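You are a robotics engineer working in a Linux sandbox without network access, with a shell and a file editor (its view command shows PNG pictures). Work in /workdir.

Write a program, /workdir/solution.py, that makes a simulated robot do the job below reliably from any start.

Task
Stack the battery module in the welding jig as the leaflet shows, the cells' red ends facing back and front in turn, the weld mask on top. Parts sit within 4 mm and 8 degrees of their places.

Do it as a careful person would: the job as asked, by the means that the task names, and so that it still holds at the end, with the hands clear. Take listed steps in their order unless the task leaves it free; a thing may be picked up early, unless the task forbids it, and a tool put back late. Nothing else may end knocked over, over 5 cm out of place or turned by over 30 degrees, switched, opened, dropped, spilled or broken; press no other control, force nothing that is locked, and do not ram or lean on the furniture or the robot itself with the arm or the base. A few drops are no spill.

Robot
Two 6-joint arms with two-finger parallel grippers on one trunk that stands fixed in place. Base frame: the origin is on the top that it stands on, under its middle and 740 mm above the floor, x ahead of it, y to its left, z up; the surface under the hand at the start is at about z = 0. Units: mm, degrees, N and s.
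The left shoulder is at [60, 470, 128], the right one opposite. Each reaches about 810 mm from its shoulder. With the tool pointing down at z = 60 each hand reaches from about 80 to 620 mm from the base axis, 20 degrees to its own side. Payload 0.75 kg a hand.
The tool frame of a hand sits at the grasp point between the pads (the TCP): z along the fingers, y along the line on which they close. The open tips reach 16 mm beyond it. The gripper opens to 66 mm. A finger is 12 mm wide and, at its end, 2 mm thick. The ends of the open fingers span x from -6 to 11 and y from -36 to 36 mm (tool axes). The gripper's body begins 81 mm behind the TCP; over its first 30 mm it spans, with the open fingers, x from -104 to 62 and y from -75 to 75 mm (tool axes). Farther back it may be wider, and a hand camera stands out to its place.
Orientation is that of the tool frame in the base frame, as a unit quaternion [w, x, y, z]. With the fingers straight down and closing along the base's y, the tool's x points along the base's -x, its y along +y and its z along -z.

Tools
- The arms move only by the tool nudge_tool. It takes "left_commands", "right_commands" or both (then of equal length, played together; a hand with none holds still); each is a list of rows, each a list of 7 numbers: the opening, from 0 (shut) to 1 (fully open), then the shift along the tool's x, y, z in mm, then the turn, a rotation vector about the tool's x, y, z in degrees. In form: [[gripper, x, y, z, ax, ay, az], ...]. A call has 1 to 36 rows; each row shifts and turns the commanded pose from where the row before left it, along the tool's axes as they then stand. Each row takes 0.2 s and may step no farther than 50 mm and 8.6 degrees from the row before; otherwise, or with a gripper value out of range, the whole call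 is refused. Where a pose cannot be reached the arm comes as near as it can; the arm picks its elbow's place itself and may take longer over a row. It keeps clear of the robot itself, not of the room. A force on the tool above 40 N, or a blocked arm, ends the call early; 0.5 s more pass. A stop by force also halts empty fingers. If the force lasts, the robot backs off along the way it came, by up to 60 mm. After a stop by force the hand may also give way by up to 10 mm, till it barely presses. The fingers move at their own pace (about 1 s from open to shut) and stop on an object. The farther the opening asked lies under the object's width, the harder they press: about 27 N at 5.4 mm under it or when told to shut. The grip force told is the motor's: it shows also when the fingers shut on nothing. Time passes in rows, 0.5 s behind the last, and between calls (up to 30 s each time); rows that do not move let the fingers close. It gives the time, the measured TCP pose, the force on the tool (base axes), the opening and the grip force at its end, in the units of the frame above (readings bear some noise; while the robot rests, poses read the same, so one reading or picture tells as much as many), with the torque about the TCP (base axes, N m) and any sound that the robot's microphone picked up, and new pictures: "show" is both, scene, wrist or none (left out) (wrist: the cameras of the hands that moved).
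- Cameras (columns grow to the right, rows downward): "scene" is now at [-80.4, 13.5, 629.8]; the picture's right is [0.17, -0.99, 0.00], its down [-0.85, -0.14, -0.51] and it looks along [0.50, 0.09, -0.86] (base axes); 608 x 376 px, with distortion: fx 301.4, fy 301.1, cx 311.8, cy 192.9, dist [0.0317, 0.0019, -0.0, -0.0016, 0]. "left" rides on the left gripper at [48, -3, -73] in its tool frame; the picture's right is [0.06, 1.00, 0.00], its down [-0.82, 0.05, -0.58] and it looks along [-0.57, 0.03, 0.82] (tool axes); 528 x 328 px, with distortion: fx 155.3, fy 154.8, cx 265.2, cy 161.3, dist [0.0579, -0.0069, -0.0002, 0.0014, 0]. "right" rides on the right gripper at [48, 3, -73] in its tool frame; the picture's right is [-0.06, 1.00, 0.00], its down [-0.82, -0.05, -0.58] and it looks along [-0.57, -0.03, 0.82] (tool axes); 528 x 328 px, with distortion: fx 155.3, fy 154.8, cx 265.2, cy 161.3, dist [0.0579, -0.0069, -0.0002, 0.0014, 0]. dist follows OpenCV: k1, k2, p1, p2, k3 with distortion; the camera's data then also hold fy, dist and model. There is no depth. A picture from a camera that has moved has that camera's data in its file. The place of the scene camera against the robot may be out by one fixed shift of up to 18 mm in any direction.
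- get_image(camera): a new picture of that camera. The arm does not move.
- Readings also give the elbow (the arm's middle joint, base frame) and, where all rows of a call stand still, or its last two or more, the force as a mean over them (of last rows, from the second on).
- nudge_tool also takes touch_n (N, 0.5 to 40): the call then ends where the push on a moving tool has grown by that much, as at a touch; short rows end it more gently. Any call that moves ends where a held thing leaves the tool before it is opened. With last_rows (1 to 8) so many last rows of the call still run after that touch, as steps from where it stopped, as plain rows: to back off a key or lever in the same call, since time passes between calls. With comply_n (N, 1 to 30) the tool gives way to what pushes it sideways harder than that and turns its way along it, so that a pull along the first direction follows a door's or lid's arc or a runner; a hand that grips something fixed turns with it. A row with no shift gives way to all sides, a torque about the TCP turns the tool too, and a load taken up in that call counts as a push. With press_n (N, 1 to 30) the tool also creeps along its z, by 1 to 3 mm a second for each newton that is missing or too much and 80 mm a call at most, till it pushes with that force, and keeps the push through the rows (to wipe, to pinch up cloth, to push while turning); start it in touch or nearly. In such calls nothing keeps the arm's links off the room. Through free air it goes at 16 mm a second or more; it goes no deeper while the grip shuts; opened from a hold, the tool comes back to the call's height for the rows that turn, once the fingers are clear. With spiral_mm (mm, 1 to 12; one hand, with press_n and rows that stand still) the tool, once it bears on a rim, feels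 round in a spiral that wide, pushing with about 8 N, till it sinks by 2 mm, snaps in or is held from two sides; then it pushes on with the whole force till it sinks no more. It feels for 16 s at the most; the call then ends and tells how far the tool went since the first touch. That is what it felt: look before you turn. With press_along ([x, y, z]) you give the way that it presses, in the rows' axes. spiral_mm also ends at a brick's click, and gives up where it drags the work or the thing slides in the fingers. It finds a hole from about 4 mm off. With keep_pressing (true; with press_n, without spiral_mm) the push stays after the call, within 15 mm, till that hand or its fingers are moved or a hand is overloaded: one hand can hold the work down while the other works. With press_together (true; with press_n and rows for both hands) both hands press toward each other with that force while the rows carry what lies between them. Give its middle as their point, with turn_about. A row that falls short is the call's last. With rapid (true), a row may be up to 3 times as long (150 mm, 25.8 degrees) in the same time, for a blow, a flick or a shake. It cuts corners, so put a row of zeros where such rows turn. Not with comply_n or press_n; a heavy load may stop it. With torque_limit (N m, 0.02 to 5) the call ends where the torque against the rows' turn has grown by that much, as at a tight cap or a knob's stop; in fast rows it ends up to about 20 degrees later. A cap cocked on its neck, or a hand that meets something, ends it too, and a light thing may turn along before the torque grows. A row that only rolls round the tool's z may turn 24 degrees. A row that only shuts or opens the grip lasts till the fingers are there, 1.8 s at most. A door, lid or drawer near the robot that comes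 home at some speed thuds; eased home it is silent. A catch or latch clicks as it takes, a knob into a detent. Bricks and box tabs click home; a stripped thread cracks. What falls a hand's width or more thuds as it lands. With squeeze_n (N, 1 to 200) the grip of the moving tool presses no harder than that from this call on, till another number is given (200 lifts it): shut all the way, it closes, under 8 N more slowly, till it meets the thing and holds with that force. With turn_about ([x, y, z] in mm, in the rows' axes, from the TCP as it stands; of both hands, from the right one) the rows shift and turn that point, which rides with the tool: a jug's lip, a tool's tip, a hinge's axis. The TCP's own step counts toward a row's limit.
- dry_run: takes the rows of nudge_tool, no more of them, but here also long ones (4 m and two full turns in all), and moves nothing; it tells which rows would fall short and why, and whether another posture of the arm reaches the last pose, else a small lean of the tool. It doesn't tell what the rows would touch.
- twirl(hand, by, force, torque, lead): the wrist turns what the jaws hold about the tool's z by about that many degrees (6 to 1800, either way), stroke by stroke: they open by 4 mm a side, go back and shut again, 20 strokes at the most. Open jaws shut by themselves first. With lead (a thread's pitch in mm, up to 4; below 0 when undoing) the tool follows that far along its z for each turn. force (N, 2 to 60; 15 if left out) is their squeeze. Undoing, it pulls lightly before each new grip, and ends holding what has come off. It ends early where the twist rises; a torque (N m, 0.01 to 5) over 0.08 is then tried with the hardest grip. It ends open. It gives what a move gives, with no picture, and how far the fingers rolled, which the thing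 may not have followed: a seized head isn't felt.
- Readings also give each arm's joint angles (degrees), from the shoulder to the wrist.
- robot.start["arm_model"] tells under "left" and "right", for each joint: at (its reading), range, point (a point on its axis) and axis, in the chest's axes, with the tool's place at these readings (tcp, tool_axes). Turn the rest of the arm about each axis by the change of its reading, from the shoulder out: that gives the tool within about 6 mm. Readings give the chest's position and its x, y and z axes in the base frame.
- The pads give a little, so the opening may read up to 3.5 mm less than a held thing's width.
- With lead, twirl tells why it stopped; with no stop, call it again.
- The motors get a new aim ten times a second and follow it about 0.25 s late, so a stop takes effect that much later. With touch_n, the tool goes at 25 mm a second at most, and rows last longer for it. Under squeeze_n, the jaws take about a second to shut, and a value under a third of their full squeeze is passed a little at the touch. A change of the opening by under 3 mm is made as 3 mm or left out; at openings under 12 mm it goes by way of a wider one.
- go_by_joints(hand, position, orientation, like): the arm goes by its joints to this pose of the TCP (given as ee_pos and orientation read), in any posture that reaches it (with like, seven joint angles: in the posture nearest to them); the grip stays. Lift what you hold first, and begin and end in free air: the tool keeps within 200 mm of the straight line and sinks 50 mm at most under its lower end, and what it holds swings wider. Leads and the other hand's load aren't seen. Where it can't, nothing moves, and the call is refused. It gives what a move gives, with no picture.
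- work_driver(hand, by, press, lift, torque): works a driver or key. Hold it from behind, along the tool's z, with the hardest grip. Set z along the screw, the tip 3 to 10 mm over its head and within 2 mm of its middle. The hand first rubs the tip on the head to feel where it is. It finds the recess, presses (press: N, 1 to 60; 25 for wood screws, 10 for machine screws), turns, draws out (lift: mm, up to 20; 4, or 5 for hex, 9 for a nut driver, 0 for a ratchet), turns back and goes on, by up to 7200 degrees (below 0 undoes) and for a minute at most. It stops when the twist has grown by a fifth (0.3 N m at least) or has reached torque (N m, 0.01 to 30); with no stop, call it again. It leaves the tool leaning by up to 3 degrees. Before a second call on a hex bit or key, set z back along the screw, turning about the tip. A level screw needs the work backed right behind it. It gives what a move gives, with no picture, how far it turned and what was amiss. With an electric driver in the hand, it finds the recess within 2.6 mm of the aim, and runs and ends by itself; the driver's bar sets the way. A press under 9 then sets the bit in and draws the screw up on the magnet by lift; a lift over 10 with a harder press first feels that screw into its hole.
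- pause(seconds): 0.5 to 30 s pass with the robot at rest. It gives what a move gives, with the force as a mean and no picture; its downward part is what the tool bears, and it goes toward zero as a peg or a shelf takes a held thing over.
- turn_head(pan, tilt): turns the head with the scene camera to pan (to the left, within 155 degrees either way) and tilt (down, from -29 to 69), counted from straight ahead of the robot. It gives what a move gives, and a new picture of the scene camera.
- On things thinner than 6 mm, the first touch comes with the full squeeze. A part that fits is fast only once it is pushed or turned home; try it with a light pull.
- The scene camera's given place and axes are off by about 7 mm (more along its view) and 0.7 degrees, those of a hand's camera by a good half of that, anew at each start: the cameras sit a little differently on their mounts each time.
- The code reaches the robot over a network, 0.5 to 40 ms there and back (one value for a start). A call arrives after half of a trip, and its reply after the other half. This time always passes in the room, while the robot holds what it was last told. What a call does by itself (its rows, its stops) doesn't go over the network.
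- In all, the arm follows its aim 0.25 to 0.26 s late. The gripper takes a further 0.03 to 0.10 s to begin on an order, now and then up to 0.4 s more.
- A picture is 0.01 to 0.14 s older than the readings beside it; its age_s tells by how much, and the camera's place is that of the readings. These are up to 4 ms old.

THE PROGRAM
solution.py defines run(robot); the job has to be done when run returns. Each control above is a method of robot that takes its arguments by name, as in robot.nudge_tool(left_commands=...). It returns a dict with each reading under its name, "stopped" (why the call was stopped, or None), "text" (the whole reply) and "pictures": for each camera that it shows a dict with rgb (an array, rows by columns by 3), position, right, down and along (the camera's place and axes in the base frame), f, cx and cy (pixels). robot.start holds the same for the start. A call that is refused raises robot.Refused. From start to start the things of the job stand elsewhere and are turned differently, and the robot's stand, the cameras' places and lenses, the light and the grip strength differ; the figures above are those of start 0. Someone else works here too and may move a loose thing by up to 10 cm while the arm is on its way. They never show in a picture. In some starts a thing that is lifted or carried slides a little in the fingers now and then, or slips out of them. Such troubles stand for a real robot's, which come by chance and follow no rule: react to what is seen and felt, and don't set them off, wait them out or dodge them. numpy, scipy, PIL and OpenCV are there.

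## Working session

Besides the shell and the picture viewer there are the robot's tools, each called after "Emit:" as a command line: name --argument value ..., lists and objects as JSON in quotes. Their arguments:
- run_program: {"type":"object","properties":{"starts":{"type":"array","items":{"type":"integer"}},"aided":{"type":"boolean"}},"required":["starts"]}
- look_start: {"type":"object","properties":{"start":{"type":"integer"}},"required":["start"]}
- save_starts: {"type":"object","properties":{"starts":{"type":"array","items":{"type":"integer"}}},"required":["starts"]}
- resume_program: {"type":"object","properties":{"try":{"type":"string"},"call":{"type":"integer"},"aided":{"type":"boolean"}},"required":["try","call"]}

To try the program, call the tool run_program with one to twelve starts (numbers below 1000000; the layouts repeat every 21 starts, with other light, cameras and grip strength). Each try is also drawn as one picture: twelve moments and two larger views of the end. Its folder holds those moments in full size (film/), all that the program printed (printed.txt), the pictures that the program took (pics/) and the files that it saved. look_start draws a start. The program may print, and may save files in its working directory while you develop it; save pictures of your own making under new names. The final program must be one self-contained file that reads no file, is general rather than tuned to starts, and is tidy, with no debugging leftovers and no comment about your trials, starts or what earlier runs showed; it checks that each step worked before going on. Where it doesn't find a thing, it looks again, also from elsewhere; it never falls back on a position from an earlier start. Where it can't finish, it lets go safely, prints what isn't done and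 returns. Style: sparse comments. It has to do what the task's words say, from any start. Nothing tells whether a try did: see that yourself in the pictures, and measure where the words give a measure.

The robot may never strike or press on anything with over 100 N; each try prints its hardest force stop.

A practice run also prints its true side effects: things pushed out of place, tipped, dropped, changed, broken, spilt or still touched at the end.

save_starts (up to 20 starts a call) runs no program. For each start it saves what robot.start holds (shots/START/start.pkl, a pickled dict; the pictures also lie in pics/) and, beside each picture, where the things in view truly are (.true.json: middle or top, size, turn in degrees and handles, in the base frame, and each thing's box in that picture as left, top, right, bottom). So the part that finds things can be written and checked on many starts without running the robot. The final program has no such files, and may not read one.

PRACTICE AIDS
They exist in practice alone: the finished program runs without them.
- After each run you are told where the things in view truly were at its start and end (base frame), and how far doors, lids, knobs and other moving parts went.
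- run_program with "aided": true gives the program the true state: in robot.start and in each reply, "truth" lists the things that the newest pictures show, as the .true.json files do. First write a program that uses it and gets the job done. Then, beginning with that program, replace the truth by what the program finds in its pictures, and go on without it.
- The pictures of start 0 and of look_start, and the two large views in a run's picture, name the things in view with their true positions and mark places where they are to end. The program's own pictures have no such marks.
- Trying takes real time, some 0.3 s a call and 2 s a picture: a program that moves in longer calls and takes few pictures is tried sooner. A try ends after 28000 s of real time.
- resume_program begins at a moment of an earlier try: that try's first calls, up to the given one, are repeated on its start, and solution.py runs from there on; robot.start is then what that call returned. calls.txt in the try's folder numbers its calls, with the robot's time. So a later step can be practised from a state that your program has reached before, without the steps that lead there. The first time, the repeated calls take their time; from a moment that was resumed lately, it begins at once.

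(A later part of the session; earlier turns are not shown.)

```bash
cd /workdir; cat src/i_job.py
```

```text
# ---------------------------------------------------------------- the job

class Place:
    """Where a part is to be put: its pose in the base, and the rims it passes on the way down.

    A rim is its height over the seat and the edges of the part's underside that may be tipped in first."""

    def __init__(self, base, T, rims=()):
        self.base, self.T, self.rims = base, T, rims
        self.height = rims[0][0] if rims else 0


class Setting:
    """Putting down the part that an arm holds."""

    def __init__(self, job, arm, place, turn):
        self.job, self.world, self.arm, self.thing, self.place = job, job.world, arm, arm.held, place
        self.turn = pose(R=place.T[:3, :3]) @ pose(yaw=turn)

    def seat(self):
        return self.job.seat(self.place) @ pose(R=self.place.T[:3, :3].T)

    def tool(self, height=0, motion=np.eye(4)):
        return self.seat() @ raised(motion, height) @ self.turn @ inv(self.world.belief[self.thing])

    def point(self, edge=(0, 0, 0)):
        return apply(self.world.belief[self.thing] @ inv(self.turn), edge)

    def height(self):
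        return (inv(self.seat()) @ self.world.where(self.thing))[2, 3]

    def highest(self):
        """How far the highest corner of the underside is over its seat."""
        foot = self.thing.shape.foot
        return (apply(inv(self.seat()) @ self.world.where(self.thing), foot) - apply(self.turn, foot))[:, 2].max()

    def look(self):
        views = [self.arm.look()]
        if self.place.base:
            self.world.see(views[0], self.place.base, .35)
        # The hand's own camera sees a plate edge-on.
        if self.thing.kind == 'plate' and self.place.base is self.job.jig and self.height() > 40:
            views[:0] = self.job.side_views(self.arm, apply(self.seat(), [0, 0, 135]))
        self.job.check_held(self.arm, views, exact=bool(self.place.base))

    def come_over(self):
        """Brings the part level over its place; again, if it has swung in the fingers on the way."""
        for _ in range(3):
            heights = self.place.height + np.arange(42 if self.thing.kind == 'plate' else 22 + self.thing.shape.foot.max() // 8, 8, -4)
            height = next((h for h in heights if self.arm.joints_for(self.tool(h + 4)) is not None), heights[-1])
            self.job.go(self.arm, self.tool(height))
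            self.look()
            if tilt_of(self.world.where(self.thing) @ inv(self.seat() @ self.turn)) < 7:
                return

    def hover(self, height):
        self.arm.move(self.tool(height), 8)
        self.arm.touching = False
        self.look()

    def peck(self, rim, shift):
        """Hovers just over the rim and dips."""
        for _ in range(2):
            ready = self.arm.settle(self.tool(rim + 2.5, pose(shift)), self.point(), across=.55, turn=.7, tries=6)
            if ready:
                break
        note('  peck', ready, self.arm.miss(self.tool(rim + 2.5), self.point()))  #dev
        self.arm.plunge(self.height() - rim + 6, self.point())

    def tip_in(self, rim, edge):
        """Dips one edge in, slides it against its wall, and rights the part on the way down."""
        edge = np.array(edge, float)
        way = edge / norm(edge)

        def tool(tilt, offset, depth):
            R = rot(np.cross([0, 0, 1], way) * tilt * np.degrees(2 / norm(edge)))
            return self.tool(rim - depth, pose(edge + offset * way, R) @ pose(-edge))

        path = [tool(*step) for step in ((1, -3, -3), (1, -3, 2), (1, 2.5, 2.2), (.6, 2.5, 5), (0, 2, 10), (0, 0, 14))]
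        if any(self.arm.joints_for(T, self.arm.q) is None for T in path):
            return self.peck(rim, (0, 0, 0))
        self.arm.move(path[0], 6)
        self.arm.settle(path[0], self.point(edge), across=1.5, height=2, turn=1.5, tries=3)
        self.arm.settle(path[1], self.point(edge), across=1.5, height=.8, turn=1.5, tries=3)
        note('  tipped', self.arm.miss(path[1], self.point(edge)))  #dev
        self.arm.travel(self.arm.line(path[1], path[2]), 3)
        self.arm.touching = True
        note('  slid', self.arm.miss(path[1], self.point(edge)))  #dev
        self.arm.travel([q for a, b in zip(path[2:], path[3:]) for q in self.arm.line(a, b)], 4)

    def enter(self, rim, edges):
        shifts = [(0, 0, 0)] * 3 + [(0, .7, 0), (0, -.7, 0), (.7, 0, 0), (-.7, 0, 0), (0, 1.3, 0), (0, -1.3, 0), (0, 0, 0)]
        for attempt, shift in enumerate(shifts):
            self.hover(rim + 6)
            if edges and attempt % 3 < 2:
                self.tip_in(rim, edges[attempt % len(edges)])
            else:
                self.peck(rim, shift)
            if self.height() < rim - 2:
                self.look()
            note('entry', rim, attempt, self.height() - rim, self.highest() - rim, self.arm.miss(self.tool(self.height()), self.point()))  #dev
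            if self.highest() < rim - 1.5:
                return
        raise Trouble(f'the {self.thing.kind} does not go in')

    def sink(self):
        """Goes down to the seat by stages, and gives up where the part catches."""
        for _ in range(6):
            if self.height() > 12:
                goal = max(self.height() - 18, 4)
                self.arm.move(self.tool(goal), 6)
                miss = self.arm.miss(self.tool(goal), self.point())
                note('  sink', goal, miss)  #dev
                if miss[2] < -11 or norm(miss[:2]) > 7:
                    return False
        for attempt, shift in enumerate(((0, 0, 0), (0, 0, 0), (0, 2, 0), (0, -2, 0), (2, 0, 0), (-2, 0, 0))):
            if attempt:
                self.arm.move(self.tool(self.height() + 2), 4)
            self.arm.move(self.tool(-3 - min(attempt, 2), pose(shift)), 4)
            self.arm.touching = True
            self.look()
            note('seat', self.height(), self.highest(), self.arm.miss(self.tool(), self.point()))  #dev
            if self.highest() < (min(2.4 + .4 * attempt, 3.6) if self.place.base else 4.5 + attempt):
                return True
        return False

    def lower(self):
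        for _ in range(3):
            for rim, edges in self.place.rims:
                self.enter(rim, edges)
            if self.sink():
                return self.arm.relax()
        raise Trouble(f'the {self.thing.kind} does not go down')


class Job(Rig):

    # ---- planning

    def seat(self, place):
        return self.belief[place.base] @ place.T if place.base else place.T

    def access(self, arm, tool, rise, width, room, up=UP):
        """The cost of coming straight down to a pose of the tool."""
        if abs(tool[:3, 1] @ up) > .4 or tool[2, 2] > .1:
            return np.inf
        balls, q, cost, cramped = hand_balls(width), None, 0.0, False
        for T in (raised(tool, height, up) for height in (0, rise / 2, rise)):
            gap = room.clearance(T, balls)
            q = arm.joints_for(T, q) if gap >= 1.5 else None
            if q is None or q[2] < 20:
                return np.inf
            margin = np.minimum(q - arm.chain.low, arm.chain.high - q).min()
            cost = max(cost, max(0, 42 - q[2]) ** 2 / 60 + max(0, 8 - margin) / 2 + max(0, 5 - gap))
            cramped = cramped or self.cramped(arm, q)
        return cost + (self.squeeze(arm, tool, rise) if cramped else 0)

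    @staticmethod
    def depth(thing, hold, up=UP):
        """How far the fingertips reach down a thing, with the tool at the pose `hold` in its frame."""
        return ((thing.shape.corners - apply(hold, TIPS)) @ up).max()

    def takes(self, thing, start, skew=False):
        """Ways to take a thing at the pose `start`: cost, arm and grip."""
        fallen, ways = not upright(start), []
        room = Room(self.world, [thing], [(thing.shape, start)] if fallen else [])
        for grip, arm in itertools.product((g for g in thing.shape.grips if (bool(g.skew), g.rescue) == (skew, fallen)), self.arms):
            if skew and sum(way[0] < grip.cost + 8 for way in ways) > 4:
                break
            tool, up, own_up = grip.way_in(start)
            if up[2] > .6:
                cost = grip.cost + fallen * (tilt_of(tool @ pose(R=DOWN)) / 30) ** 2 + 4 * thing.tried.count((arm, grip))
                cost += self.access(arm, tool, self.depth(thing, grip.T, own_up) + grip.rise, grip.gap, room, up)
                ways += [(cost + norm(start[:2, 3] - arm.shoulder[:2]) / 100, arm, grip)] * int(cost < np.inf)
        return sorted(ways, key=lambda way: way[0])

    def plan(self, thing, takes, place):
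        """The best of these ways to carry a thing to a place: cost, thing, arm, grip, and the turn of one that has no front."""
        room, best = Room(self.world, [thing]), (np.inf,)
        for cost, arm, grip in takes:
            if cost > best[0] or grip.rescue and place.base and grip.lean > 20:
                continue
            for turn in range(0, 360, thing.shape.period):
                tool = self.seat(place) @ pose(yaw=turn) @ grip.T
                total = cost + self.access(arm, tool, place.height + 18, grip.release, room)
                if total < best[0]:
                    best = total, thing, arm, grip, turn
        return best

    def stops(self, thing, anywhere=False):
        """Places where one hand may leave a thing for the other, the best first."""
        world = self.world
        if thing.kind == 'plate':
            taken = [self.belief[t][1, 3] for t in world.known() if t.base is self.jig and t is not thing]
            free = sorted((y for y in SLOTS if all(abs(y - other) > 10 for other in taken)), key=lambda y: abs(y + self.belief[self.jig][1, 3]))
            yield from (Place(self.jig, pose([0, y, FLOOR]), [(WALL_TOP - FLOOR, ())]) for y in free)
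            if not anywhere:
                return
        room, balls = Room(world, [thing]), shape_balls(thing.shape)
        spots = [(x, y) for x in range(60, 441, 20) for y in range(-160, 161, 20)]
        spots.sort(key=lambda p: np.hypot(p[0] - 60, abs(p[1]) + 470))
        fallen = thing.holder.grip.rescue if thing.holder else not upright(world.where(thing))
        rests = thing.shape.rests[:3 if fallen else 1]
        for rest, (margin, stride) in itertools.product(rests, ((40, 1), (20, 3))):
            poses = (pose([x, y, 0], yaw=yaw) @ rest for x, y in spots[::stride] for yaw in range(0, thing.shape.period if upright(rest) else 360, 45))
            yield from itertools.islice((Place(None, T) for T in poses if room.clearance(T, balls, floor=False) >= margin), 80)

    def leads_on(self, thing, stop, place):
        """Whether a thing left at a stop can go on well: to its place, or if it lies there, towards standing up."""
        start = self.seat(stop)
        ways = self.takes(thing, start)
        return self.plan(thing, ways, place)[0] < 13 if upright(start) else any(grip.lean < tilt_of(start) - 35 for _, _, grip in ways)

    # ---- handling

    def sight(self, arm, thing, doubt, wide=None, need=None):
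        """A hand's picture that shows a thing where it is expected."""
        world, view = self.world, arm.look()
        if not thing.base or world.see(view, thing.base, .28) or thing.base is self.jig:
            if world.see_either(view, thing, spread(doubt), spread(wide)) if wide else world.see(view, thing, need, spread(doubt)):
                return view
        raise Missing(thing)

    def check_held(self, arm, views, exact=True):
        """Makes sure that the fingers still have their thing, and sees how it sits in them."""
        if arm.width < arm.grip.least:
            raise Trouble(f'the {arm.held.kind} slipped out')
        if not self.world.see_held(views, arm.held) and exact and arm.held.kind not in LINKS:
            raise Trouble(f'the {arm.held.kind} sits askew in the fingers')

    def pick(self, arm, thing, grip):
        note('carry', thing.kind, arm.hand, untwist(self.world.where(thing)), 'lean', grip.lean, grip.thick, grip.skew, grip.rescue)  #dev
        world = self.world
        _, up, own_up = grip.way_in(world.where(thing))
        depth = self.depth(thing, grip.T, own_up)
        loose = np.array([1, 1, 1, .5, .5, .5] if grip.rescue else [1, 1, .2, .05, .05, 1])

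        def tool(height=0):
            return raised(grip.way_in(world.where(thing))[0], height, up)

        thing.tried.append((arm, grip))
        arm.opening = grip.gap
        self.go(arm, tool(depth + grip.rise))
        self.sight(arm, thing, 1.5 * loose, None if thing.base or grip.rescue else [6, 6, .3, .1, .1, 7])
        arm.move(tool(depth + 8))
        view = self.sight(arm, thing, .3 * loose, need=thing.shape.need - .12)
        if not grip.rescue and world.turn_round(view, thing):
            raise Trouble(f'the {thing.kind} faces the other way')
        arm.settle(tool(depth + 5), across=1.2, height=2.5, turn=1.2)
        arm.move(tool(1), 8)
        arm.settle(tool(), across=.9, height=.9, turn=.8)
        note('grip miss', arm.miss(tool(), TIPS))  #dev
        thing.handled = True
        arm.set_opening(0)
        note('width', arm.width)  #dev
        if not grip.least < arm.width < grip.thick + 2 + grip.skew / 4:
            raise Trouble(f'the fingers did not get the {thing.kind}')
        rims = [(thing.base.shape.top - thing.base.shape.holds[2], ())] if thing.base and thing.base.shape.holds else ()
        home = thing.place or Place(thing.base, self.belief[thing] if grip.rescue else flat(self.belief[thing]), rims)
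        miss = untwist(inv(PADS) @ inv(arm.tool()) @ world.where(thing) @ grip.approach @ PADS) * [1, 0, 1, 0, 1, 0]
        held = PADS @ twist(miss) @ inv(PADS) @ inv(grip.T)
        self.belief.set(thing, held, spread([1, .2, .8, .5 + grip.skew / 5, 1.5, .6 + grip.skew / 3], inv(held) @ PADS))
        thing.holder, thing.base, arm.held, arm.grip = arm, None, thing, grip
        thing.haunts = [home]
        if not home.base and foot_gap(apply(home.T, shape_balls(thing.shape)[:, :3])).min() < 5:
            self.draw_out(arm)
            home.T = flat(world.where(thing) @ inv(home.T), 0) @ home.T
        arm.rise(min(35, depth + grip.rise))
        self.check_held(arm, [arm.look()])
        left = self.depth(thing, inv(self.belief[thing]), own_up)
        note('depth', depth, left)  #dev
        if left < .5 * depth:
            raise Trouble(f'the {thing.kind} hangs too low in the fingers')

    def draw_out(self, arm):
        """Draws a part out from under the foot of an arm, just clear of the table."""
        room, load = Room(self.world, [self.world.stand]), shape_balls(arm.held.shape, self.belief[arm.held])
        X = apply(arm.tool(), load[:, :3])
        start, ways = raised(arm.tool(), np.clip(24 - X[foot_gap(X) < max(foot_gap(X).min(), 0) + 5, 2].max(), 0, 10)), []
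        for heading, distance, yaw in itertools.product(range(0, 360, 20), range(10, 101, 10), (0, -12, 12)):
            shift = distance * rot([0, 0, heading])[:, 0]
            path = [pose(start[:3, 3] + s * shift, rot([0, 0, s * yaw]) @ start[:3, :3]) for s in (.25, .5, .75, 1)]
            gaps = [foot_gap(apply(T, load[:, :3])).min() for T in (start, *path)]
            if gaps[-1] > 12 and min(gaps) > gaps[0] - 1:
                toll = sum(max(0, 12 - room.clearance(T, load, floor=False)) ** 2 for T in path)
                ways.append((distance + 2 * abs(yaw) + toll, path[-1]))
        for _, goal in sorted(ways, key=lambda way: way[0]):
            if self.access(arm, goal, 35, arm.width, Room(self.world)) < 14:
                note('  draw', _, goal[:3, 3] - arm.tool()[:3, 3], yaw_of(goal @ inv(start)))  #dev
                arm.move(start, 4)
                return arm.travel(arm.line(start, goal), 6)

    def put(self, arm, place, turn=0):
        thing, setting = arm.held, Setting(self, arm, place, turn)
        note('put', thing.kind, bool(place.base), untwist(place.T))  #dev
        thing.haunts = [place, *thing.haunts[-1:]]
        setting.come_over()
        setting.lower()
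        arm.set_opening(arm.grip.release)
        thing.holder, arm.held, thing.place = None, None, place
        sigmas = [.8, .8, 1.2, .7, .7, 1] if place.base else [2, 2, .5, .2, .2, 2 + arm.grip.skew / 3]
        self.world.locate(thing, place.T @ pose(yaw=turn), sigmas, place.base)
        arm.rise(self.depth(thing, arm.grip.T, self.belief[thing][2, :3]) + 20)
        # What has been righted, or seems not to sit, is looked at afresh.
        thing.lost = arm.grip.rescue and not place.base
        if not thing.lost:
            self.sight(arm, thing, [0] * 6, [2, 2, 4, 3, 3, 3])
            thing.lost = place.base is self.jig and not self.sits(thing, place)
        note('placed', thing.kind, untwist(inv(place.T @ pose(yaw=turn)) @ self.belief[thing]))  #dev

    def sits(self, thing, place):
        miss = untwist(inv(self.seat(place)) @ self.world.where(thing))
        return norm(miss[:3]) < 3 and np.hypot(norm(miss[3:5]), wrap(miss[5], thing.shape.period)) < 5

    def bring(self, things, place):
        """Carries one of the things to the place, or, where no hand can do so well, to a stop on the way."""
        world = self.world
        takes = {t: self.takes(t, world.where(t)) for t in things}
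        direct = min((self.plan(t, takes[t], place) for t in things), key=lambda plan: plan[0])
        for thing in sorted(things, key=lambda t: takes[t][0][0] if takes[t] else np.inf) if direct[0] > 14 else ():
            ways = takes[thing]
            if not ways or ways[0][0] > 13:
                ways = sorted(ways + self.takes(thing, world.where(thing), skew=True), key=lambda way: way[0])
            ways = [way for way in ways if way[0] < ways[0][0] + 10][:40]
            for stop in self.stops(thing) if ways else ():
                first = self.plan(thing, ways, stop)
                if first[0] < min(direct[0], ways[0][0] + 10) and self.leads_on(thing, stop, place):
                    _, _, arm, grip, _ = first
                    self.pick(arm, thing, grip)
                    self.set_down(arm, [stop], lambda other: self.leads_on(thing, other, place))
                    return thing.tried.clear()
        if direct[0] == np.inf:
            raise Trouble(f'no hand can bring the {things[0].kind} to its place')
        _, thing, arm, grip, turn = direct
        self.pick(arm, thing, grip)
        self.put(arm, place, turn)

    def set_down(self, arm, places, suits=lambda place: True, anywhere=False):
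        """Puts what an arm holds in one of these places, or at another stop."""
        thing, room, tries = arm.held, Room(self.world), 0
        for place, turn in itertools.product([*places, *self.stops(thing, anywhere)], range(0, 360, thing.shape.period)):
            if tries > (2 if place.base else 5):
                continue
            if self.access(arm, Setting(self, arm, place, turn).tool(), place.height + 22, arm.grip.release, room) < 14 and suits(place):
                try:
                    return self.put(arm, place, turn)
                except Trouble:
                    tries += 1
                    self.back_off(arm)
                    if not arm.held:
                        raise
        raise Trouble(f'the {thing.kind} cannot be put down')

    def unload(self, arm, anywhere=False):
        """Puts what an arm holds back where it was, or elsewhere."""
        try:
            if arm.held:
                self.set_down(arm, arm.held.haunts[-1:], anywhere=anywhere)
        except Trouble:
            if not arm.held or arm.held.kind == 'plate' and not anywhere:
                raise
            self.shed(arm)

    def shed(self, arm):
        """Lets go of a load that cannot be held level, after lowering it so that the table turns it back."""
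        thing, room = arm.held, Room(self.world)
        swing = rotvec((self.belief[thing] @ arm.grip.T)[:3, :3])[1]
        height = 25 + thing.shape.foot.max() * abs(np.sin(swing * RAD))
        for stop in self.stops(thing, anywhere=True):
            tool = stop.T @ inv(swung(-swing) @ self.belief[thing])
            if not stop.base and self.access(arm, tool, height, arm.grip.release, room) < 14:
                note('shed', thing.kind, swing, untwist(stop.T))  #dev
                self.go(arm, raised(tool, height))
                with contextlib.suppress(Trouble):
                    arm.move(raised(tool, -2), 5)
                arm.relax()
                arm.set_opening(arm.grip.release)
                self.lose(arm)
                return self.back_off(arm)
        raise Trouble(f'the {thing.kind} cannot be put down')

    def lose(self, arm):
        thing, T = arm.held, self.world.where(arm.held)
        thing.holder = arm.held = thing.place = None
        self.world.locate(thing, T, ROUGH)
        thing.lost = True

    def back_off(self, arm):
        """Lifts a hand straight up, till it and its load are clear."""
        arm.relax()
        if arm.held and arm.width < arm.grip.least:
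            self.lose(arm)
        if not arm.held and arm.opening == 0:
            arm.set_opening(min(OPEN, arm.width + 10))
        balls = hand_balls(max(arm.width, arm.opening))
        if arm.held:
            balls = np.concatenate([balls, shape_balls(arm.held.shape, self.belief[arm.held])])
        for _ in range(8):
            if Room(self.world).clearance(arm.tool(), balls) > 12 or arm.rise(20) < 10:
                break

    def recover(self, trouble):
        for arm in self.arms:
            if not arm.parked:
                self.back_off(arm)
            self.unload(arm)
        if isinstance(trouble, Missing):
            thing, base = trouble.thing, trouble.thing.base
            if base and base.shape.holds:
                view = self.close_view(self.world.where(base)[:3, 3], (240, 280, 320))
                if not (view and self.world.see(view, base, doubt=spread([3, 3, 0, 0, 0, 2]))):
                    thing = base
            if base and thing is not base:
                thing.haunts.insert(0, thing.place or Place(base, self.belief[thing]))
            thing.lost = True

    def refind(self, thing):
        """Looks for a lost thing in the places where it may have settled, then everywhere."""
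        world, last = self.world, self.world.where(thing)[:3, 3]
        for place in (p for p in thing.haunts if p.base and norm(self.seat(p)[:2, 3] - last[:2]) < 60):
            view = self.close_view(apply(self.seat(place), [0, 0, thing.shape.top]), (150, 180, 210, 250))
            if view:
                world.see(view, place.base, .35)
                world.locate(thing, place.T, [3, 3, 3, 2, 2, 3], place.base)
                thing.lost, thing.place = not world.see(view, thing), place
                if not thing.lost:
                    return
        thing.haunts, thing.place = [], None
        self.search([thing], last if last.any() else None)

    def fill(self, kind, place):
        world, failures, pending = self.world, 0, None
        for _ in range(18):
            try:
                if pending:
                    self.recover(pending)
                    pending = None
                wanted = [t for t in world.things if t.kind == kind and not t.done]
                for thing in world.things:
                    if thing.lost and (thing.shape.holds and any(t.base is thing for t in wanted) or thing in wanted and thing.haunts):
                        self.refind(thing)
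                if not any(t in world.known() for t in wanted):
                    self.refind(wanted[0])
                things = [t for t in wanted if t in world.known()]
                if not things:
                    raise Trouble(f'no {kind} was found')
                there = [t for t in things if t.place is place]
                if there and self.sits(there[0], place):
                    there[0].done = True
                    return
                self.bring(there or things, place)
            except Trouble as trouble:
                note('TROUBLE', trouble)  #dev
                failures, pending = failures + 1, trouble
                if failures > 8:
                    raise
        raise Trouble(f'the {kind} does not sit right')

    def steps(self):
        def at(x, y, z, rims, yaw=0):
            return Place(self.jig, pose([x, y, z], yaw=yaw), rims)

        def cell(k):
            top = (108, [(0, np.sign(BAYS[k]) * 14, 0)]) if k in (0, 5) else (102, [(0, 14, 0), (0, -14, 0)])
            return at(0, BAYS[k], FLOOR, [top, (WALL_TOP - FLOOR, [(28, 0, 0), (-28, 0, 0)])], 180 * (k % 2))

        def link(x, y):
            return at(x, y, FLOOR + 113.2, [(6.8, ())])

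        side = np.sign(self.belief[next(t for t in self.world.things if t.kind == 'rack')][1, 3])
        return [*(('plate', at(0, y, FLOOR, [(WALL_TOP - FLOOR, ())])) for y in SLOTS * -side),
                *(('cell', cell(k)) for k in (0, 2, 4, 1, 3, 5)),
                ('carrier', at(0, 0, FLOOR + 108.6, [(39.4, ())])),
                *(('link', link(STUD_X, y)) for y in SLOTS[::2]),
                *(('link', link(-STUD_X, y)) for y in SLOTS[1::2]),
                ('black link', link(-STUD_X, 3 * PITCH)), ('red link', link(-STUD_X, -3 * PITCH)),
                ('mask', at(0, 0, FLOOR + 115.2, [(16.4, ())]))]

    def work(self):
        self.survey()
        self.todo = self.steps()
        self.finish()

    def finish(self):
        while self.todo:
            checkpoint(self)  #dev
            self.fill(*self.todo[0])
            self.todo.pop(0)

    def withdraw(self):
        """Leaves both hands empty and clear."""
        for arm in self.arms:
            for step in (self.back_off, lambda arm: self.unload(arm, anywhere=True), self.back_off, self.park):
                try:
                    if not arm.parked:
                        step(arm)
                except Trouble as trouble:
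                    print(f'While withdrawing, {trouble}.')


def run(robot):
    job = Job(robot)
    try:
        job.work()
    except Trouble as trouble:
        left = ', '.join(kind for kind, _ in job.todo) or 'all parts'
        print(f'Stopped because {trouble}. Not placed: {left}.')
    job.withdraw()
```

```bash
cd /workdir; cat src/h_rig.py; cat src/f_arm.py
```

```text
# ---------------------------------------------------------------- moving about and finding things

class Rig:
    """The robot in its surroundings."""

    def __init__(self, robot):
        self.robot = robot
        self.world = World(robot)
        self.belief, self.arms = self.world.belief, self.world.arms
        self.body, self.tested = Room(self.world), {}
        self.jig, self.todo = None, []

    def cramped(self, arm, q):
        return q[2] > 136 or self.body.clearance(arm.chain.fk(q), WIDE_HAND, floor=False) < 35

    def barred(self, arm, joints):
        """Which of these joint positions the robot would refuse as too near its own body."""
        return arm.refused(joints) if any(self.cramped(arm, q) for q in joints) else np.zeros(len(joints), bool)

    def squeeze(self, arm, tool, rise):
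        """The cost of how near the robot's own body is on the way down to a pose of the tool."""
        key = (arm.hand, *np.round(tool[:3, 3] / 3), *np.round(tool[:3, :2].ravel() * 20), rise // 3)
        if key not in self.tested:
            self.clear_for(arm)
            way = min((np.r_[body - tool[:2, 3], 0] for body in (0, arm.shoulder[:2])), key=norm)
            joints = [arm.joints_for(pose(nearer * way / norm(way)) @ raised(tool, h)) for nearer in (2, 8) for h in (rise, rise / 2, 0)]
            joints = list(itertools.takewhile(lambda q: q is not None, joints))
            free = np.argmax([*arm.refused(joints), True]) if joints else 0
            self.tested[key] = 1 if free == 6 else 6 if free >= 3 else np.inf
        return self.tested[key]

    def clearance(self, arm):
        """The least gap round a hand and its load, as a function of the tool's pose."""
        room = Room(self.world)
        if not arm.held:
            balls = hand_balls(max(arm.width, arm.opening))
            return lambda T: room.clearance(T, balls)
        load = shape_balls(arm.held.shape, self.belief[arm.held])
        balls = np.concatenate([hand_balls(arm.width), load])
        return lambda T: min(room.clearance(T, balls), foot_gap(apply(T, load[:, :3])).min())

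    def drive(self, arm, T):
        goal = arm.joints_for(T)
        if goal is None:
            raise Trouble('a pose is out of reach')

        def wary(joints):
            """Between its ends, a route should still be free with the elbow folded a little more."""
            away = np.minimum(*(np.abs(joints - end).max(1) for end in (arm.q, goal)))
            return self.barred(arm, joints + np.outer(np.minimum(away / 5, 3), np.eye(6)[2]))

        way = route(arm, goal, self.clearance(arm), wary) or route(arm, goal, self.clearance(arm), lambda joints: self.barred(arm, joints))
        if not way:
            raise Trouble('there is no clear way')
        arm.travel(way)

    def park(self, arm):
        if not arm.parked:
            self.drive(arm, pose([330, arm.shoulder[1], 320], rot([0, -10, 0]) @ DOWN))
            arm.parked = True

    def clear_for(self, arm):
        for other in self.arms:
            if other is not arm:
                self.park(other)

    def go(self, arm, T):
        self.clear_for(arm)
        arm.parked = False
        self.drive(arm, T)

    def vantage(self, arm, point, heading, slant, distances, margin=35):
        """A pose in free air from which the hand's camera sees the point, or None."""
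        clearance, turn = self.clearance(arm), rot([0, 0, heading])
        for distance in distances:
            for lean in (slant - 10, slant - 20, slant):
                T = pose(point + turn @ rot([0, -slant, 0]) @ [0, 0, distance], turn @ rot([0, -lean, 0]) @ DOWN)
                T = T @ pose(-MOUNT[arm.hand][:3, 3])
                q = arm.joints_for(T)
                if q is not None and q[2] > 25 and clearance(T) > margin and not self.cramped(arm, q):
                    return T

    def side_views(self, arm, point):
        """The other hand's picture along the jig of what this hand holds, if it has room for one."""
        other = next(a for a in self.arms if a is not arm)
        if other.parked:
            headings = yaw_of(self.belief[self.jig]) - np.sign(other.shoulder[1]) * np.array([82, 70])
            poses = [T for T in (self.vantage(other, point, heading, 54, (320, 350)) for heading in headings) if T is not None]
            if not poses:
                return []
            other.parked, other.opening = False, OPEN
            self.drive(other, poses[0])
        view, balls = other.look(), hand_balls(arm.width)
        for part in (balls[balls[:, 3] == 0], balls[balls[:, 3] > 0]):
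            cv2.fillConvexPoly(view.hidden, cv2.convexHull(np.round(view.pixels(apply(arm.tool(), part[:, :3]))).astype(np.int32)), 1)
        return [view] if self.world.see(view, self.jig, .3) else []

    def overview(self, pan=0.0, tilt=58.0):
        for arm in self.arms:
            with contextlib.suppress(Trouble):
                self.park(arm)
        view = self.world.head.look(pan, tilt)
        if self.jig:
            self.world.see(view, self.jig, .25)
        return view

    def close_view(self, point, distances, unlike=()):
        """A hand's picture of a point on the table, from another side than the views `unlike`, or None."""
        around = apply(pose(point), [(x, y, 3) for x in (-20, 20) for y in (-20, 20)])
        ways = []
        for arm in (a for a in self.arms if not a.held):
            way = point[:2] - arm.shoulder[:2]
            for turn in (0, 45, -45, 90, -90, 140, -140):
                for slant in (0, -15, 15, 30, 45):
                    T = self.vantage(arm, point, np.degrees(np.arctan2(way[1], way[0])) + turn, slant, distances, 25)
                    if T is not None:
                        eye = apply(T, MOUNT[arm.hand][:3, 3])
                        hidden = sum(blocked(apply(inv(B), eye), apply(inv(B), around), t.shape.boxes).sum()
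                                     for t in self.world.known() for B in [self.world.where(t)])
                        alike = sum(max(0, .8 - norm(unit(eye - point) - unit(view.T[:3, 3] - point))) for view in unlike)
                        ways.append((norm(eye - point) + 60 * hidden + 500 * alike + abs(turn) / 6 + abs(slant) / 2 + norm(way) / 20, arm, T))
                if ways and min(w[0] for w in ways) < distances[0] + 45:
                    break
        for _, arm, T in sorted(ways, key=lambda w: w[0])[:3]:
            with contextlib.suppress(Trouble):
                self.go(arm, T)
                return arm.look()

    def landmark(self, kind, xs, ys, sigmas):
        """Finds a thing by its outline with the head, from any of these rough places; returns it and the picture."""
        for pan, tilt in ((0, 58), (10, 50), (-10, 66), (-10, 45)):
            view = self.overview(pan, tilt)
            guesses = [inv(view.T) @ pose([x, y, 0]) for x in xs for y in ys]
            fit = hunt(view, SHAPES[kind], guesses, spread([13, 13, 4, .5, .5, sigmas[5]]))
            note(kind, fit.score, fit.seen, untwist(view.T @ fit.T))  #dev
            if fit and fit.score > .33:
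                thing = self.world.add(kind, flat(view.T @ fit.T, 0), sigmas)
                self.world.see(view, thing, .25)
                return thing, view
        raise Trouble(f'the {kind} was not found')

    def survey(self):
        world = self.world
        for arm in self.arms:
            world.see_fingers(arm.view(self.robot.start['pictures'][arm.hand]))
        across = range(-120, 121, 60)
        self.jig, _ = self.landmark('jig', range(140, 321, 60), across, [15, 15, .3, .05, .05, 2.5])
        self.landmark('leaflet', range(380, 621, 60), across, [15, 15, 2, .3, .3, 3])
        table, view = self.landmark('table', range(560, 861, 60), across, [15, 15, 2, .2, .2, 1.5])
        x, y = self.belief[table][:2, 3]
        world.area = (-60, x - 25, y - TABLE_HALF + 22, y + TABLE_HALF - 22)
        for kind in ('tray', 'rack', 'carrier', 'mask'):
            thing = world.add(kind)
            if thing.shape.holds:
                part, spots, z = thing.shape.holds
                for x, y in spots:
                    world.add(part, pose([x, y, z]), [1.2, 1.2, .5, .7, .7, 1.5], thing)
            score, T = sweep(view, thing.shape.marks, world.area, range(0, thing.shape.period, 4))[0]
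            note('sweep', kind, score, untwist(T))  #dev
            if score > .25:
                world.locate(thing, T, ROUGH)
                world.see(view, thing, .3)
        for kind in ('link',) * 4 + LINKS:
            world.add(kind)
        for arm in self.arms:
            self.calibrate(arm)
        with contextlib.suppress(Trouble):
            self.search([t for t in world.things if t.lost and t.kind not in LINKS])
            self.search([t for t in world.things if t.lost], limit=3)

    def calibrate(self, arm):
        """Learns the errors of an arm's joints from views of the jig."""
        side, seen = np.sign(arm.shoulder[1]), 0
        for heading, slant in ((-80, 38), (-140, 28), (-60, 12), (0, 35), (60, 5)):
            point = apply(self.belief[self.jig], [0, side * 50, 50])
            T = self.vantage(arm, point, side * heading, slant, (250, 280, 310))
            with contextlib.suppress(Trouble):
                if T is not None:
                    self.go(arm, T)
                    seen += self.world.see(arm.look(), self.jig)
        note('offsets', arm.hand, seen, self.belief[arm.offset], untwist(self.belief[self.jig]))  #dev
        if not seen:
            raise Trouble(f'the {arm.hand} hand does not see the jig')

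    def views(self, near):
        """Pictures to search in: of the place `near`, from the head, then from the hands all over the table."""
        if near is not None:
            yield self.close_view(np.r_[near[:2], 0], (240, 280))
        yield self.overview()
        jig = self.belief[self.jig][:2, 3]
        behind = [self.world.where(t)[:2, 3] * (1 + 130 / norm(self.world.where(t)[:2, 3])) for t in self.world.known() if t.shape.holds]
        for point in [jig + [125, 70], jig + [125, -70], *behind, *((x, y) for y in (-480, -240, 0, 240, 480) for x in (520, 300, 80))]:
            if Room(self.world).clearance(pose([*point, 10]), np.zeros((1, 4)), floor=False) > 0:
                yield self.close_view(np.r_[point, 0], (230, 270, 320))
        yield self.overview(15, 50)
        yield self.overview(-15, 50)

    def search(self, things, near=None, limit=None):
        """Looks till these things are all known."""
        world, tried = self.world, []
        views = itertools.islice(self.views(near), limit)
        while any(t.lost for t in things):
            view = next(views, False)
            if view is False:
                return
            kinds = {t.kind: t for t in things if t.lost and view}
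            leads = [(score, kind, T) for kind, t in kinds.items() for score, T in world.leads(view, t, count=7 if kind == 'link' else 2)]
            note('leads', *(f'{k} {s:.2f} {T[:2, 3]}' for s, k, T in leads if s > .1))  #dev
            for score, kind, T in sorted(leads, key=lambda lead: -lead[0]):
                thing = next((t for t in things if t.lost and t.kind == kind), None)
                taken = [world.where(t)[:2, 3] for t in world.known() if t.kind in LINKS] + [p for k, p in tried if k == kind]
                if thing and score > .22 and all(norm(T[:2, 3] - p) > 25 for p in taken):
                    tried.append((kind, T[:2, 3]))
                    self.inspect(thing, T)

    def inspect(self, thing, T):
        """Follows up a lead with close views."""
        world, views = self.world, []
        point = apply(T, thing.shape.middle) if thing.shape.skin else T[:3, 3]
        area = np.repeat(point[:2], 2) + np.tile([-1, 1], 2) * (110 if thing.shape.skin else 40)
        for _ in range(3 if thing.shape.skin else 1 + thing.handled):
            view = self.close_view(point, (150, 180, 210, 250) if thing.kind in LINKS else (220, 250, 280, 320), views)
            leads = [T for score, T in world.leads(view, thing, tuple(area), 2) if score > .15] if view else ()
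            if not leads and not views or not view:
                break
            views.append(view)
            if not thing.shape.skin and any(world.confirm(view, thing, T) for T in leads):
                return
        if thing.shape.skin and len(views) > 1:
            score, T = world.tumble(views, thing, tuple(area))
            world.locate(thing, T, np.zeros(6))
            self.belief.loosen(thing, spread([3, 3, 3, 3, 3, 3], pose(thing.shape.middle)))
            views.sort(key=lambda view: -world.match(view, thing)[1].evidence())
            thing.lost = score < .25 or not [view for view in views if world.see(view, thing)]
            note('  tumble', score, thing.lost, apply(self.belief[thing], thing.shape.middle), self.belief[thing][2, :3])  #dev


# ---------------------------------------------------------------- arms and head

MOUNT = {'left': pose([48, -3, -72.5], rot([-28.0, -26.4, 83.63])), 'right': pose([48, 3, -73], rot([-26.85, -28.5, 90.22]))}
SLACK = spread([.5, .5, .6, .2, .2, .15])
OPEN = 66.0
BAND = np.array([.27, .75, .2, .1, .08, .28])
SAG = np.array([0, .18, 0, 0, 0, 0])
FINGER_OUTLINE = np.array([[10, 1.5, 15.9], [10, 0, 16.6], [-.2, -.6, 15], [-22.6, 5.5, -51.5], [-22, 70, -55],
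                           [20, 70, -45], [21.5, 36, -35], [19.8, 23.4, -34.4]])


class Trouble(Exception):
    """A step did not go as planned."""


class Unreached(Trouble):
    """The arm stopped short of its goal without touching anything."""


class Missing(Trouble):
    def __init__(self, thing):
        super().__init__(f'the {thing.kind} is not where it should be')
        self.thing = thing


def finger_shape(width):
    s = Shape(2.0)
    for e in (-1, 1):
        for a, b, out, step in (((10, 1.5, 15.9), (18.4, 20.1, -26.8), (1, 0, 0), 2), ((8, -.1, 16.3), (1.8, -.4, 15.3), (0, 0, 1), 1),
                                ((.6, -.4, 16.1), (-20.3, 4.9, -44.8), (-1, 0, 0), 2), ((6.2, 7.4, -55.2), (17.9, 7.65, -55.1), (0, 0, 1), 1),
                                ((12.4, 6.3, -43.9), (20.2, 7.3, -52.3), (-1, 0, 0), 1), ((8.5, 5.5, -29.9), (11.2, 5.9, -41.6), (-1, 0, 0), 1)):
            a, b = ((np.array(p) + [0, width / 2, 0]) * [1, e, 1] for p in (a, b))
            s.line(a, b, out, DARK, trim=1, step=step)
    return s.done()


def hand_balls(width):
    """Fingers, cameras, body and wrist as balls (x, y, z, radius) in the tool's frame."""
    balls = [(x, e * (width / 2 + y), 16 - u, 0) for u in range(0, 53, 4) for e in (-1, 1)
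             for x in np.linspace(-.335 * u, 10 + .195 * u, 3) for y in np.linspace(.09 * u, 2 + .43 * u, 2 + u // 20)]
    balls += [(x, e * (width / 2 + 17), z, 12) for x in (-12, 10) for z in (-48, -62, -76) for e in (-1, 1)]
    balls += [(x, y, z, r) for x, z, r in ((52, -78, 16), (-99, -132, 23)) for y in (-12, 12)]
    balls += [(x, y, z, 13) for x in np.linspace(-91, 49, 8) for y in np.linspace(-62, 62, 7) for z in (-94, -112)]
    balls += [(x, y, -135, 22) for x in (-18, 18) for y in (-85, -60, 60, 85)]
    return np.array(balls + [(0, 0, -150, 55), (0, 0, -205, 50)], float)


WIDE_HAND = hand_balls(OPEN)


class Arm:
    """An arm with its camera. Its poses are the readings, corrected by what the camera has shown."""

    def __init__(self, robot, hand, belief):
        self.robot, self.hand, self.belief = robot, hand, belief
        self.chain = Chain(robot.start['arm_model'][hand], np.array(robot.start['chest position'], float))
        self.shoulder = self.chain.point[1]
        self.offset, self.flex, self.slack, self.mount = ((hand, k) for k in ('offset', 'flex', 'slack', 'mount'))
        belief.set(self.mount, MOUNT[hand], spread([2.5, 2.5, 4, .3, .3, .3]))
        belief.set(self.offset, np.zeros(6), spread([1, 1, 1.3, 2.2, 2, 2.2]))
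        belief.set(self.flex, np.array([0, 0, 0, .3, .4, .4]), spread([0, .04, .08, .3, .3, .3]))
        belief.set(self.slack, np.zeros(6), SLACK)
        self.read(robot.start)
        self.pictured, self.opening, self.parked, self.touching = self.q, OPEN, False, False
        self.held = self.grip = None
        # A sliding joint trails its command by its band of friction, on the side it came from.
        self.band, self.side, self.command = BAND.copy(), np.zeros(6), self.q

    def read(self, reply):
        w, x, y, z = reply[self.hand + '_orientation']
        T = pose(reply[self.hand + '_ee_pos'], Rotation.from_quat([x, y, z, w]).as_matrix())
        q = np.array(reply[self.hand + '_joint angles'], float)[JOINTS]
        T[:3, :3] = rigid(T[:3, :3] + self.chain.fk(q)[:3, :3])
        fine = self.chain.solve(T, q)
        self.q = q if fine is None else fine
        self.width = reply[self.hand + '_gripper_width']

    def error(self, q):
        return self.belief[self.offset] + self.belief[self.flex] * self.chain.torque(q)

    def tool(self, q=None):
        q = self.q if q is None else q
        return self.chain.fk(q + self.error(q)) @ twist(self.belief[self.slack])

    def joints_for(self, T, near=None):
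        q = self.chain.ik(T @ inv(twist(self.belief[self.slack])), near)
        if q is not None:
            q = q - self.error(q - self.belief[self.offset])
            return q if (q > self.chain.low - 1).all() and (q < self.chain.high + 1).all() and q[2] > 13 else None

    def view(self, pic):
        view = View(pic)
        view.call = len(CALLS)  #dev
        view.source, view.q, view.width, view.mount = self, self.q, self.width, self.belief[self.mount]
        way = untwist(inv(self.chain.fk(self.pictured)) @ self.chain.fk(self.q))
        self.belief.fade(self.slack, np.exp(-norm(way[:3]) / 250 - norm(way[3:]) / 90 - .01), SLACK)
        self.pictured = self.q
        for e in (-1, 1):
            X = (FINGER_OUTLINE + [0, self.width / 2, 0]) * [1, e, 1]
            X = np.concatenate([np.linspace(a, b, 12) for a, b in zip(X, np.roll(X, -1, 0))])
            uv = view.project(apply(inv(view.mount), X))
            cv2.fillPoly(view.hidden, [np.round(uv).astype(np.int32)], 1)
        view.hidden = cv2.dilate(view.hidden, np.ones((5, 5)))
        view.hidden[int(view.c[1] + .3 * view.f[1]):] = 1
        view.T = self.camera(view)[0]
        return view

    def sway(self, q, key):
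        """How a pose that is kept in the tool's frame hangs on the estimated errors."""
        J, A = self.chain.jacobian(q + self.error(q))[1], adjoint(inv(self.belief[key]))
        return [(self.offset, A @ J), (self.flex, A @ J * self.chain.torque(q)), (self.slack, A), (key, np.eye(6))]

    def camera(self, view):
        return self.tool(view.q) @ self.belief[self.mount], self.sway(view.q, self.mount)

    def rows(self, commands):
        poses = [self.chain.fk(q) for q in (self.command, *commands)]
        return [[self.opening / OPEN, *map(float, untwist(inv(a) @ b))] for a, b in zip(poses, poses[1:])]

    def refused(self, joints):
        """Which of these joint positions the robot would stop short of."""
        rows = self.rows([*np.linspace(self.command, joints[0], 5)[1:], *joints])
        try:
            short = re.search(r'fall short: row ([\d, ]+)', self.robot.dry_run(**{self.hand + '_commands': rows})['text'])
        except self.robot.Refused:
            short = None
        return np.isin(np.arange(len(joints)) + 5, [int(n) for n in re.findall(r'\d+', short[1])] if short else [])

    def send(self, commands, **options):
        parts = [int(max(norm(row[1:4]) / 45, norm(row[4:]) / 7.8)) + 2 for row in self.rows(commands)]
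        commands = [q for a, b, n in zip((self.command, *commands), commands, parts) for q in np.linspace(a, b, n)[1:]]
        rows = self.rows(commands)
        for i in range(0, len(rows), 36):
            try:
                reply = self.robot.nudge_tool(**{self.hand + '_commands': rows[i:i + 36]}, **options)
            except self.robot.Refused as refusal:
                raise Trouble(f'a move was refused: {refusal}')
            self.read(reply)
            self.command = commands[min(i + 36, len(rows)) - 1]
            note_arm(self)  #dev
            why = reply['stopped'] or next((key for key in reply if 'out of reach' in key), None)
            if why:
                self.command, self.side, self.touching = self.q, np.zeros(6), False
                raise (Trouble if reply['stopped'] else Unreached)(f'the {self.hand} arm stopped: {why}')
        return reply

    def look(self):
        return self.view(self.send([self.command], show='wrist')['pictures'][self.hand])

    def set_opening(self, opening):
        self.opening = opening
        self.send([self.command] * 2)

    def aim(self):
        return self.command - self.side * self.band

    def follow(self, path):
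        """Moves through joint positions, a row for each, leading each joint by its friction."""
        commands, last = [], self.aim()
        for q in path:
            moved = np.abs(q - last) > .04
            self.side, last = np.where(moved, np.sign(q - last), self.side), np.where(moved, q, last)
            commands.append(q + self.side * self.band)
        self.send(commands)

    def rebase(self):
        """In free air, what lies between command and arm is sag; moves then count from where the arm is."""
        if not self.touching:
            self.command = self.q + self.side * self.band

    def travel(self, nodes, speed=30.0):
        """Moves through the nodes at up to `speed` mm a row, starting and ending gently."""
        self.rebase()
        fine = [self.aim()]
        for q in nodes:
            fine += list(np.linspace(fine[-1], q, int(np.abs(q - fine[-1]).max() / 2) + 2)[1:])
        fine, poses = np.array(fine), [self.chain.fk(q) for q in fine]
        steps = np.array([untwist(inv(a) @ b) for a, b in zip(poses, poses[1:])])
        rows = np.r_[0, np.cumsum(np.maximum(norm(steps[:, :3], 1) / speed, norm(steps[:, 3:], 1) / (.2 * speed)) + 1e-9)]
        pace = np.ones(1)
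        while pace.sum() < rows[-1]:
            k = np.arange(len(pace) + 1)
            pace = np.minimum(1, np.minimum(.3 + .35 * k, .15 + .3 * k[::-1]))
        at = np.cumsum(pace) / pace.sum() * rows[-1]
        path = np.array([np.interp(at, rows, column) for column in fine.T]).T
        self.follow([q - SAG * (self.chain.torque(q) - self.chain.torque(fine[0])) for q in path])

    def line(self, start, goal):
        """Joint positions along the straight line between two poses."""
        shift, turn = goal[:3, 3] - start[:3, 3], rotvec(goal[:3, :3] @ start[:3, :3].T)
        nodes = [self.q]
        for s in np.linspace(0, 1, int(norm(shift) / 8 + norm(turn) / 4) + 2)[1:]:
            nodes.append(self.joints_for(pose(start[:3, 3] + s * shift, rot(s * turn) @ start[:3, :3]), nodes[-1]))
            if nodes[-1] is None:
                raise Unreached('a pose is out of reach')
        return nodes[1:]

    def move(self, goal, speed=14.0):
        self.travel(self.line(self.tool(self.aim() if self.touching else self.q), goal), speed)

    def rise(self, height):
        """Goes straight up, or as far as the arm reaches; returns how far."""
        here = self.tool()
        for h in np.arange(height, 1, -3):
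            if self.joints_for(raised(here, h), self.q) is not None:
                with contextlib.suppress(Unreached):
                    self.move(raised(here, h), 8)
                break
        return self.tool()[2, 3] - here[2, 3]

    def miss(self, goal, point):
        here = self.tool()
        return np.r_[apply(goal, point) - apply(here, point), rotvec(goal[:3, :3] @ here[:3, :3].T)]

    def effect(self, point):
        """How the joints shift a point of the tool and turn it, in the base's axes."""
        T, J = self.chain.jacobian(self.q + self.error(self.q))
        return np.kron(np.eye(2), T[:3, :3]) @ adjoint(pose(-np.asarray(point))) @ J

    def settle(self, goal, point=TIPS, across=.6, height=1.2, turn=.7, tries=8):
        """Brings a point of the tool to its place in the goal pose, always coming down on it with the shoulder."""
        limit = np.array([across, across, height, turn, turn, turn])
        self.rebase()
        for attempt in range(tries):
            miss, J = self.miss(goal, point) / limit, self.effect(point) / limit[:, None]
            note('    try', attempt, miss * limit)  #dev
            if np.abs(miss).max() < 1:
                return True
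            best = np.inf
            for used in ([1, 2, 4], [0, 1, 2, 4], [1, 2, 4, 5], [0, 1, 2, 4, 5], [0, 1, 2, 3, 4, 5], [0], [5], [0, 5], [0, 3, 5]):
                dq = np.zeros(6)
                dq[used] = np.linalg.lstsq(J[:, used], miss, rcond=None)[0]
                cost = (np.maximum(np.abs(miss - J @ dq) - .5, 0) ** 2).sum() + .03 * len(used) + .1 * (3 in used)
                if cost < best:
                    best, step = cost, dq * (.7 if attempt else 1)
            before, side, aim = self.q, self.side, self.aim() + step
            hop = np.array([0, .55, 0, 0, 0, 0]) if step[1] and step[1] < .4 else 0
            self.follow([aim - hop] * 2 + [aim - hop / 2, aim] if np.any(hop) else np.linspace(self.aim(), aim, 3)[1:])
            self.band += .15 * (step - self.q + before) * self.side * (self.side * side < 0) * [1, 1, 0, 0, 0, 1]
            self.band = np.clip(self.band, .5 * BAND, 1.5 * BAND)
        return np.abs(self.miss(goal, point) / limit).max() < 1

    def plunge(self, depth, point):
        """A short, quick move straight down, with no joint turning back."""
        J = self.effect(point)
        step = np.linalg.solve(J, [0, 0, -depth, 0, 0, 0])
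        least = .035 * depth
        if step[1] < least:
            step[:] = 0
            step[1] = least
            step[[2, 4]] = np.linalg.lstsq(J[:3, [2, 4]], [0, 0, -depth] - least * J[:3, 1], rcond=None)[0]
        self.touching = True
        self.follow([self.aim() + step])

    def relax(self):
        """Takes the command back to where the arm is, so that it presses on nothing."""
        self.side, self.touching = np.zeros(6), False
        self.send(np.linspace(self.command, self.q, 4)[1:])


class Head:
    def __init__(self, robot, belief):
        self.robot, self.belief = robot, belief

    def look(self, pan=0.0, tilt=58.0):
        view = View(self.robot.turn_head(pan=pan, tilt=tilt)['pictures']['scene'])
        self.belief.set(self, view.T, spread([10, 10, 12, .6, .6, .6]))
        view.source = self
        view.call = len(CALLS)  #dev
        return view

    def camera(self, view):
        return self.belief[self], [(self, np.eye(6))]
```

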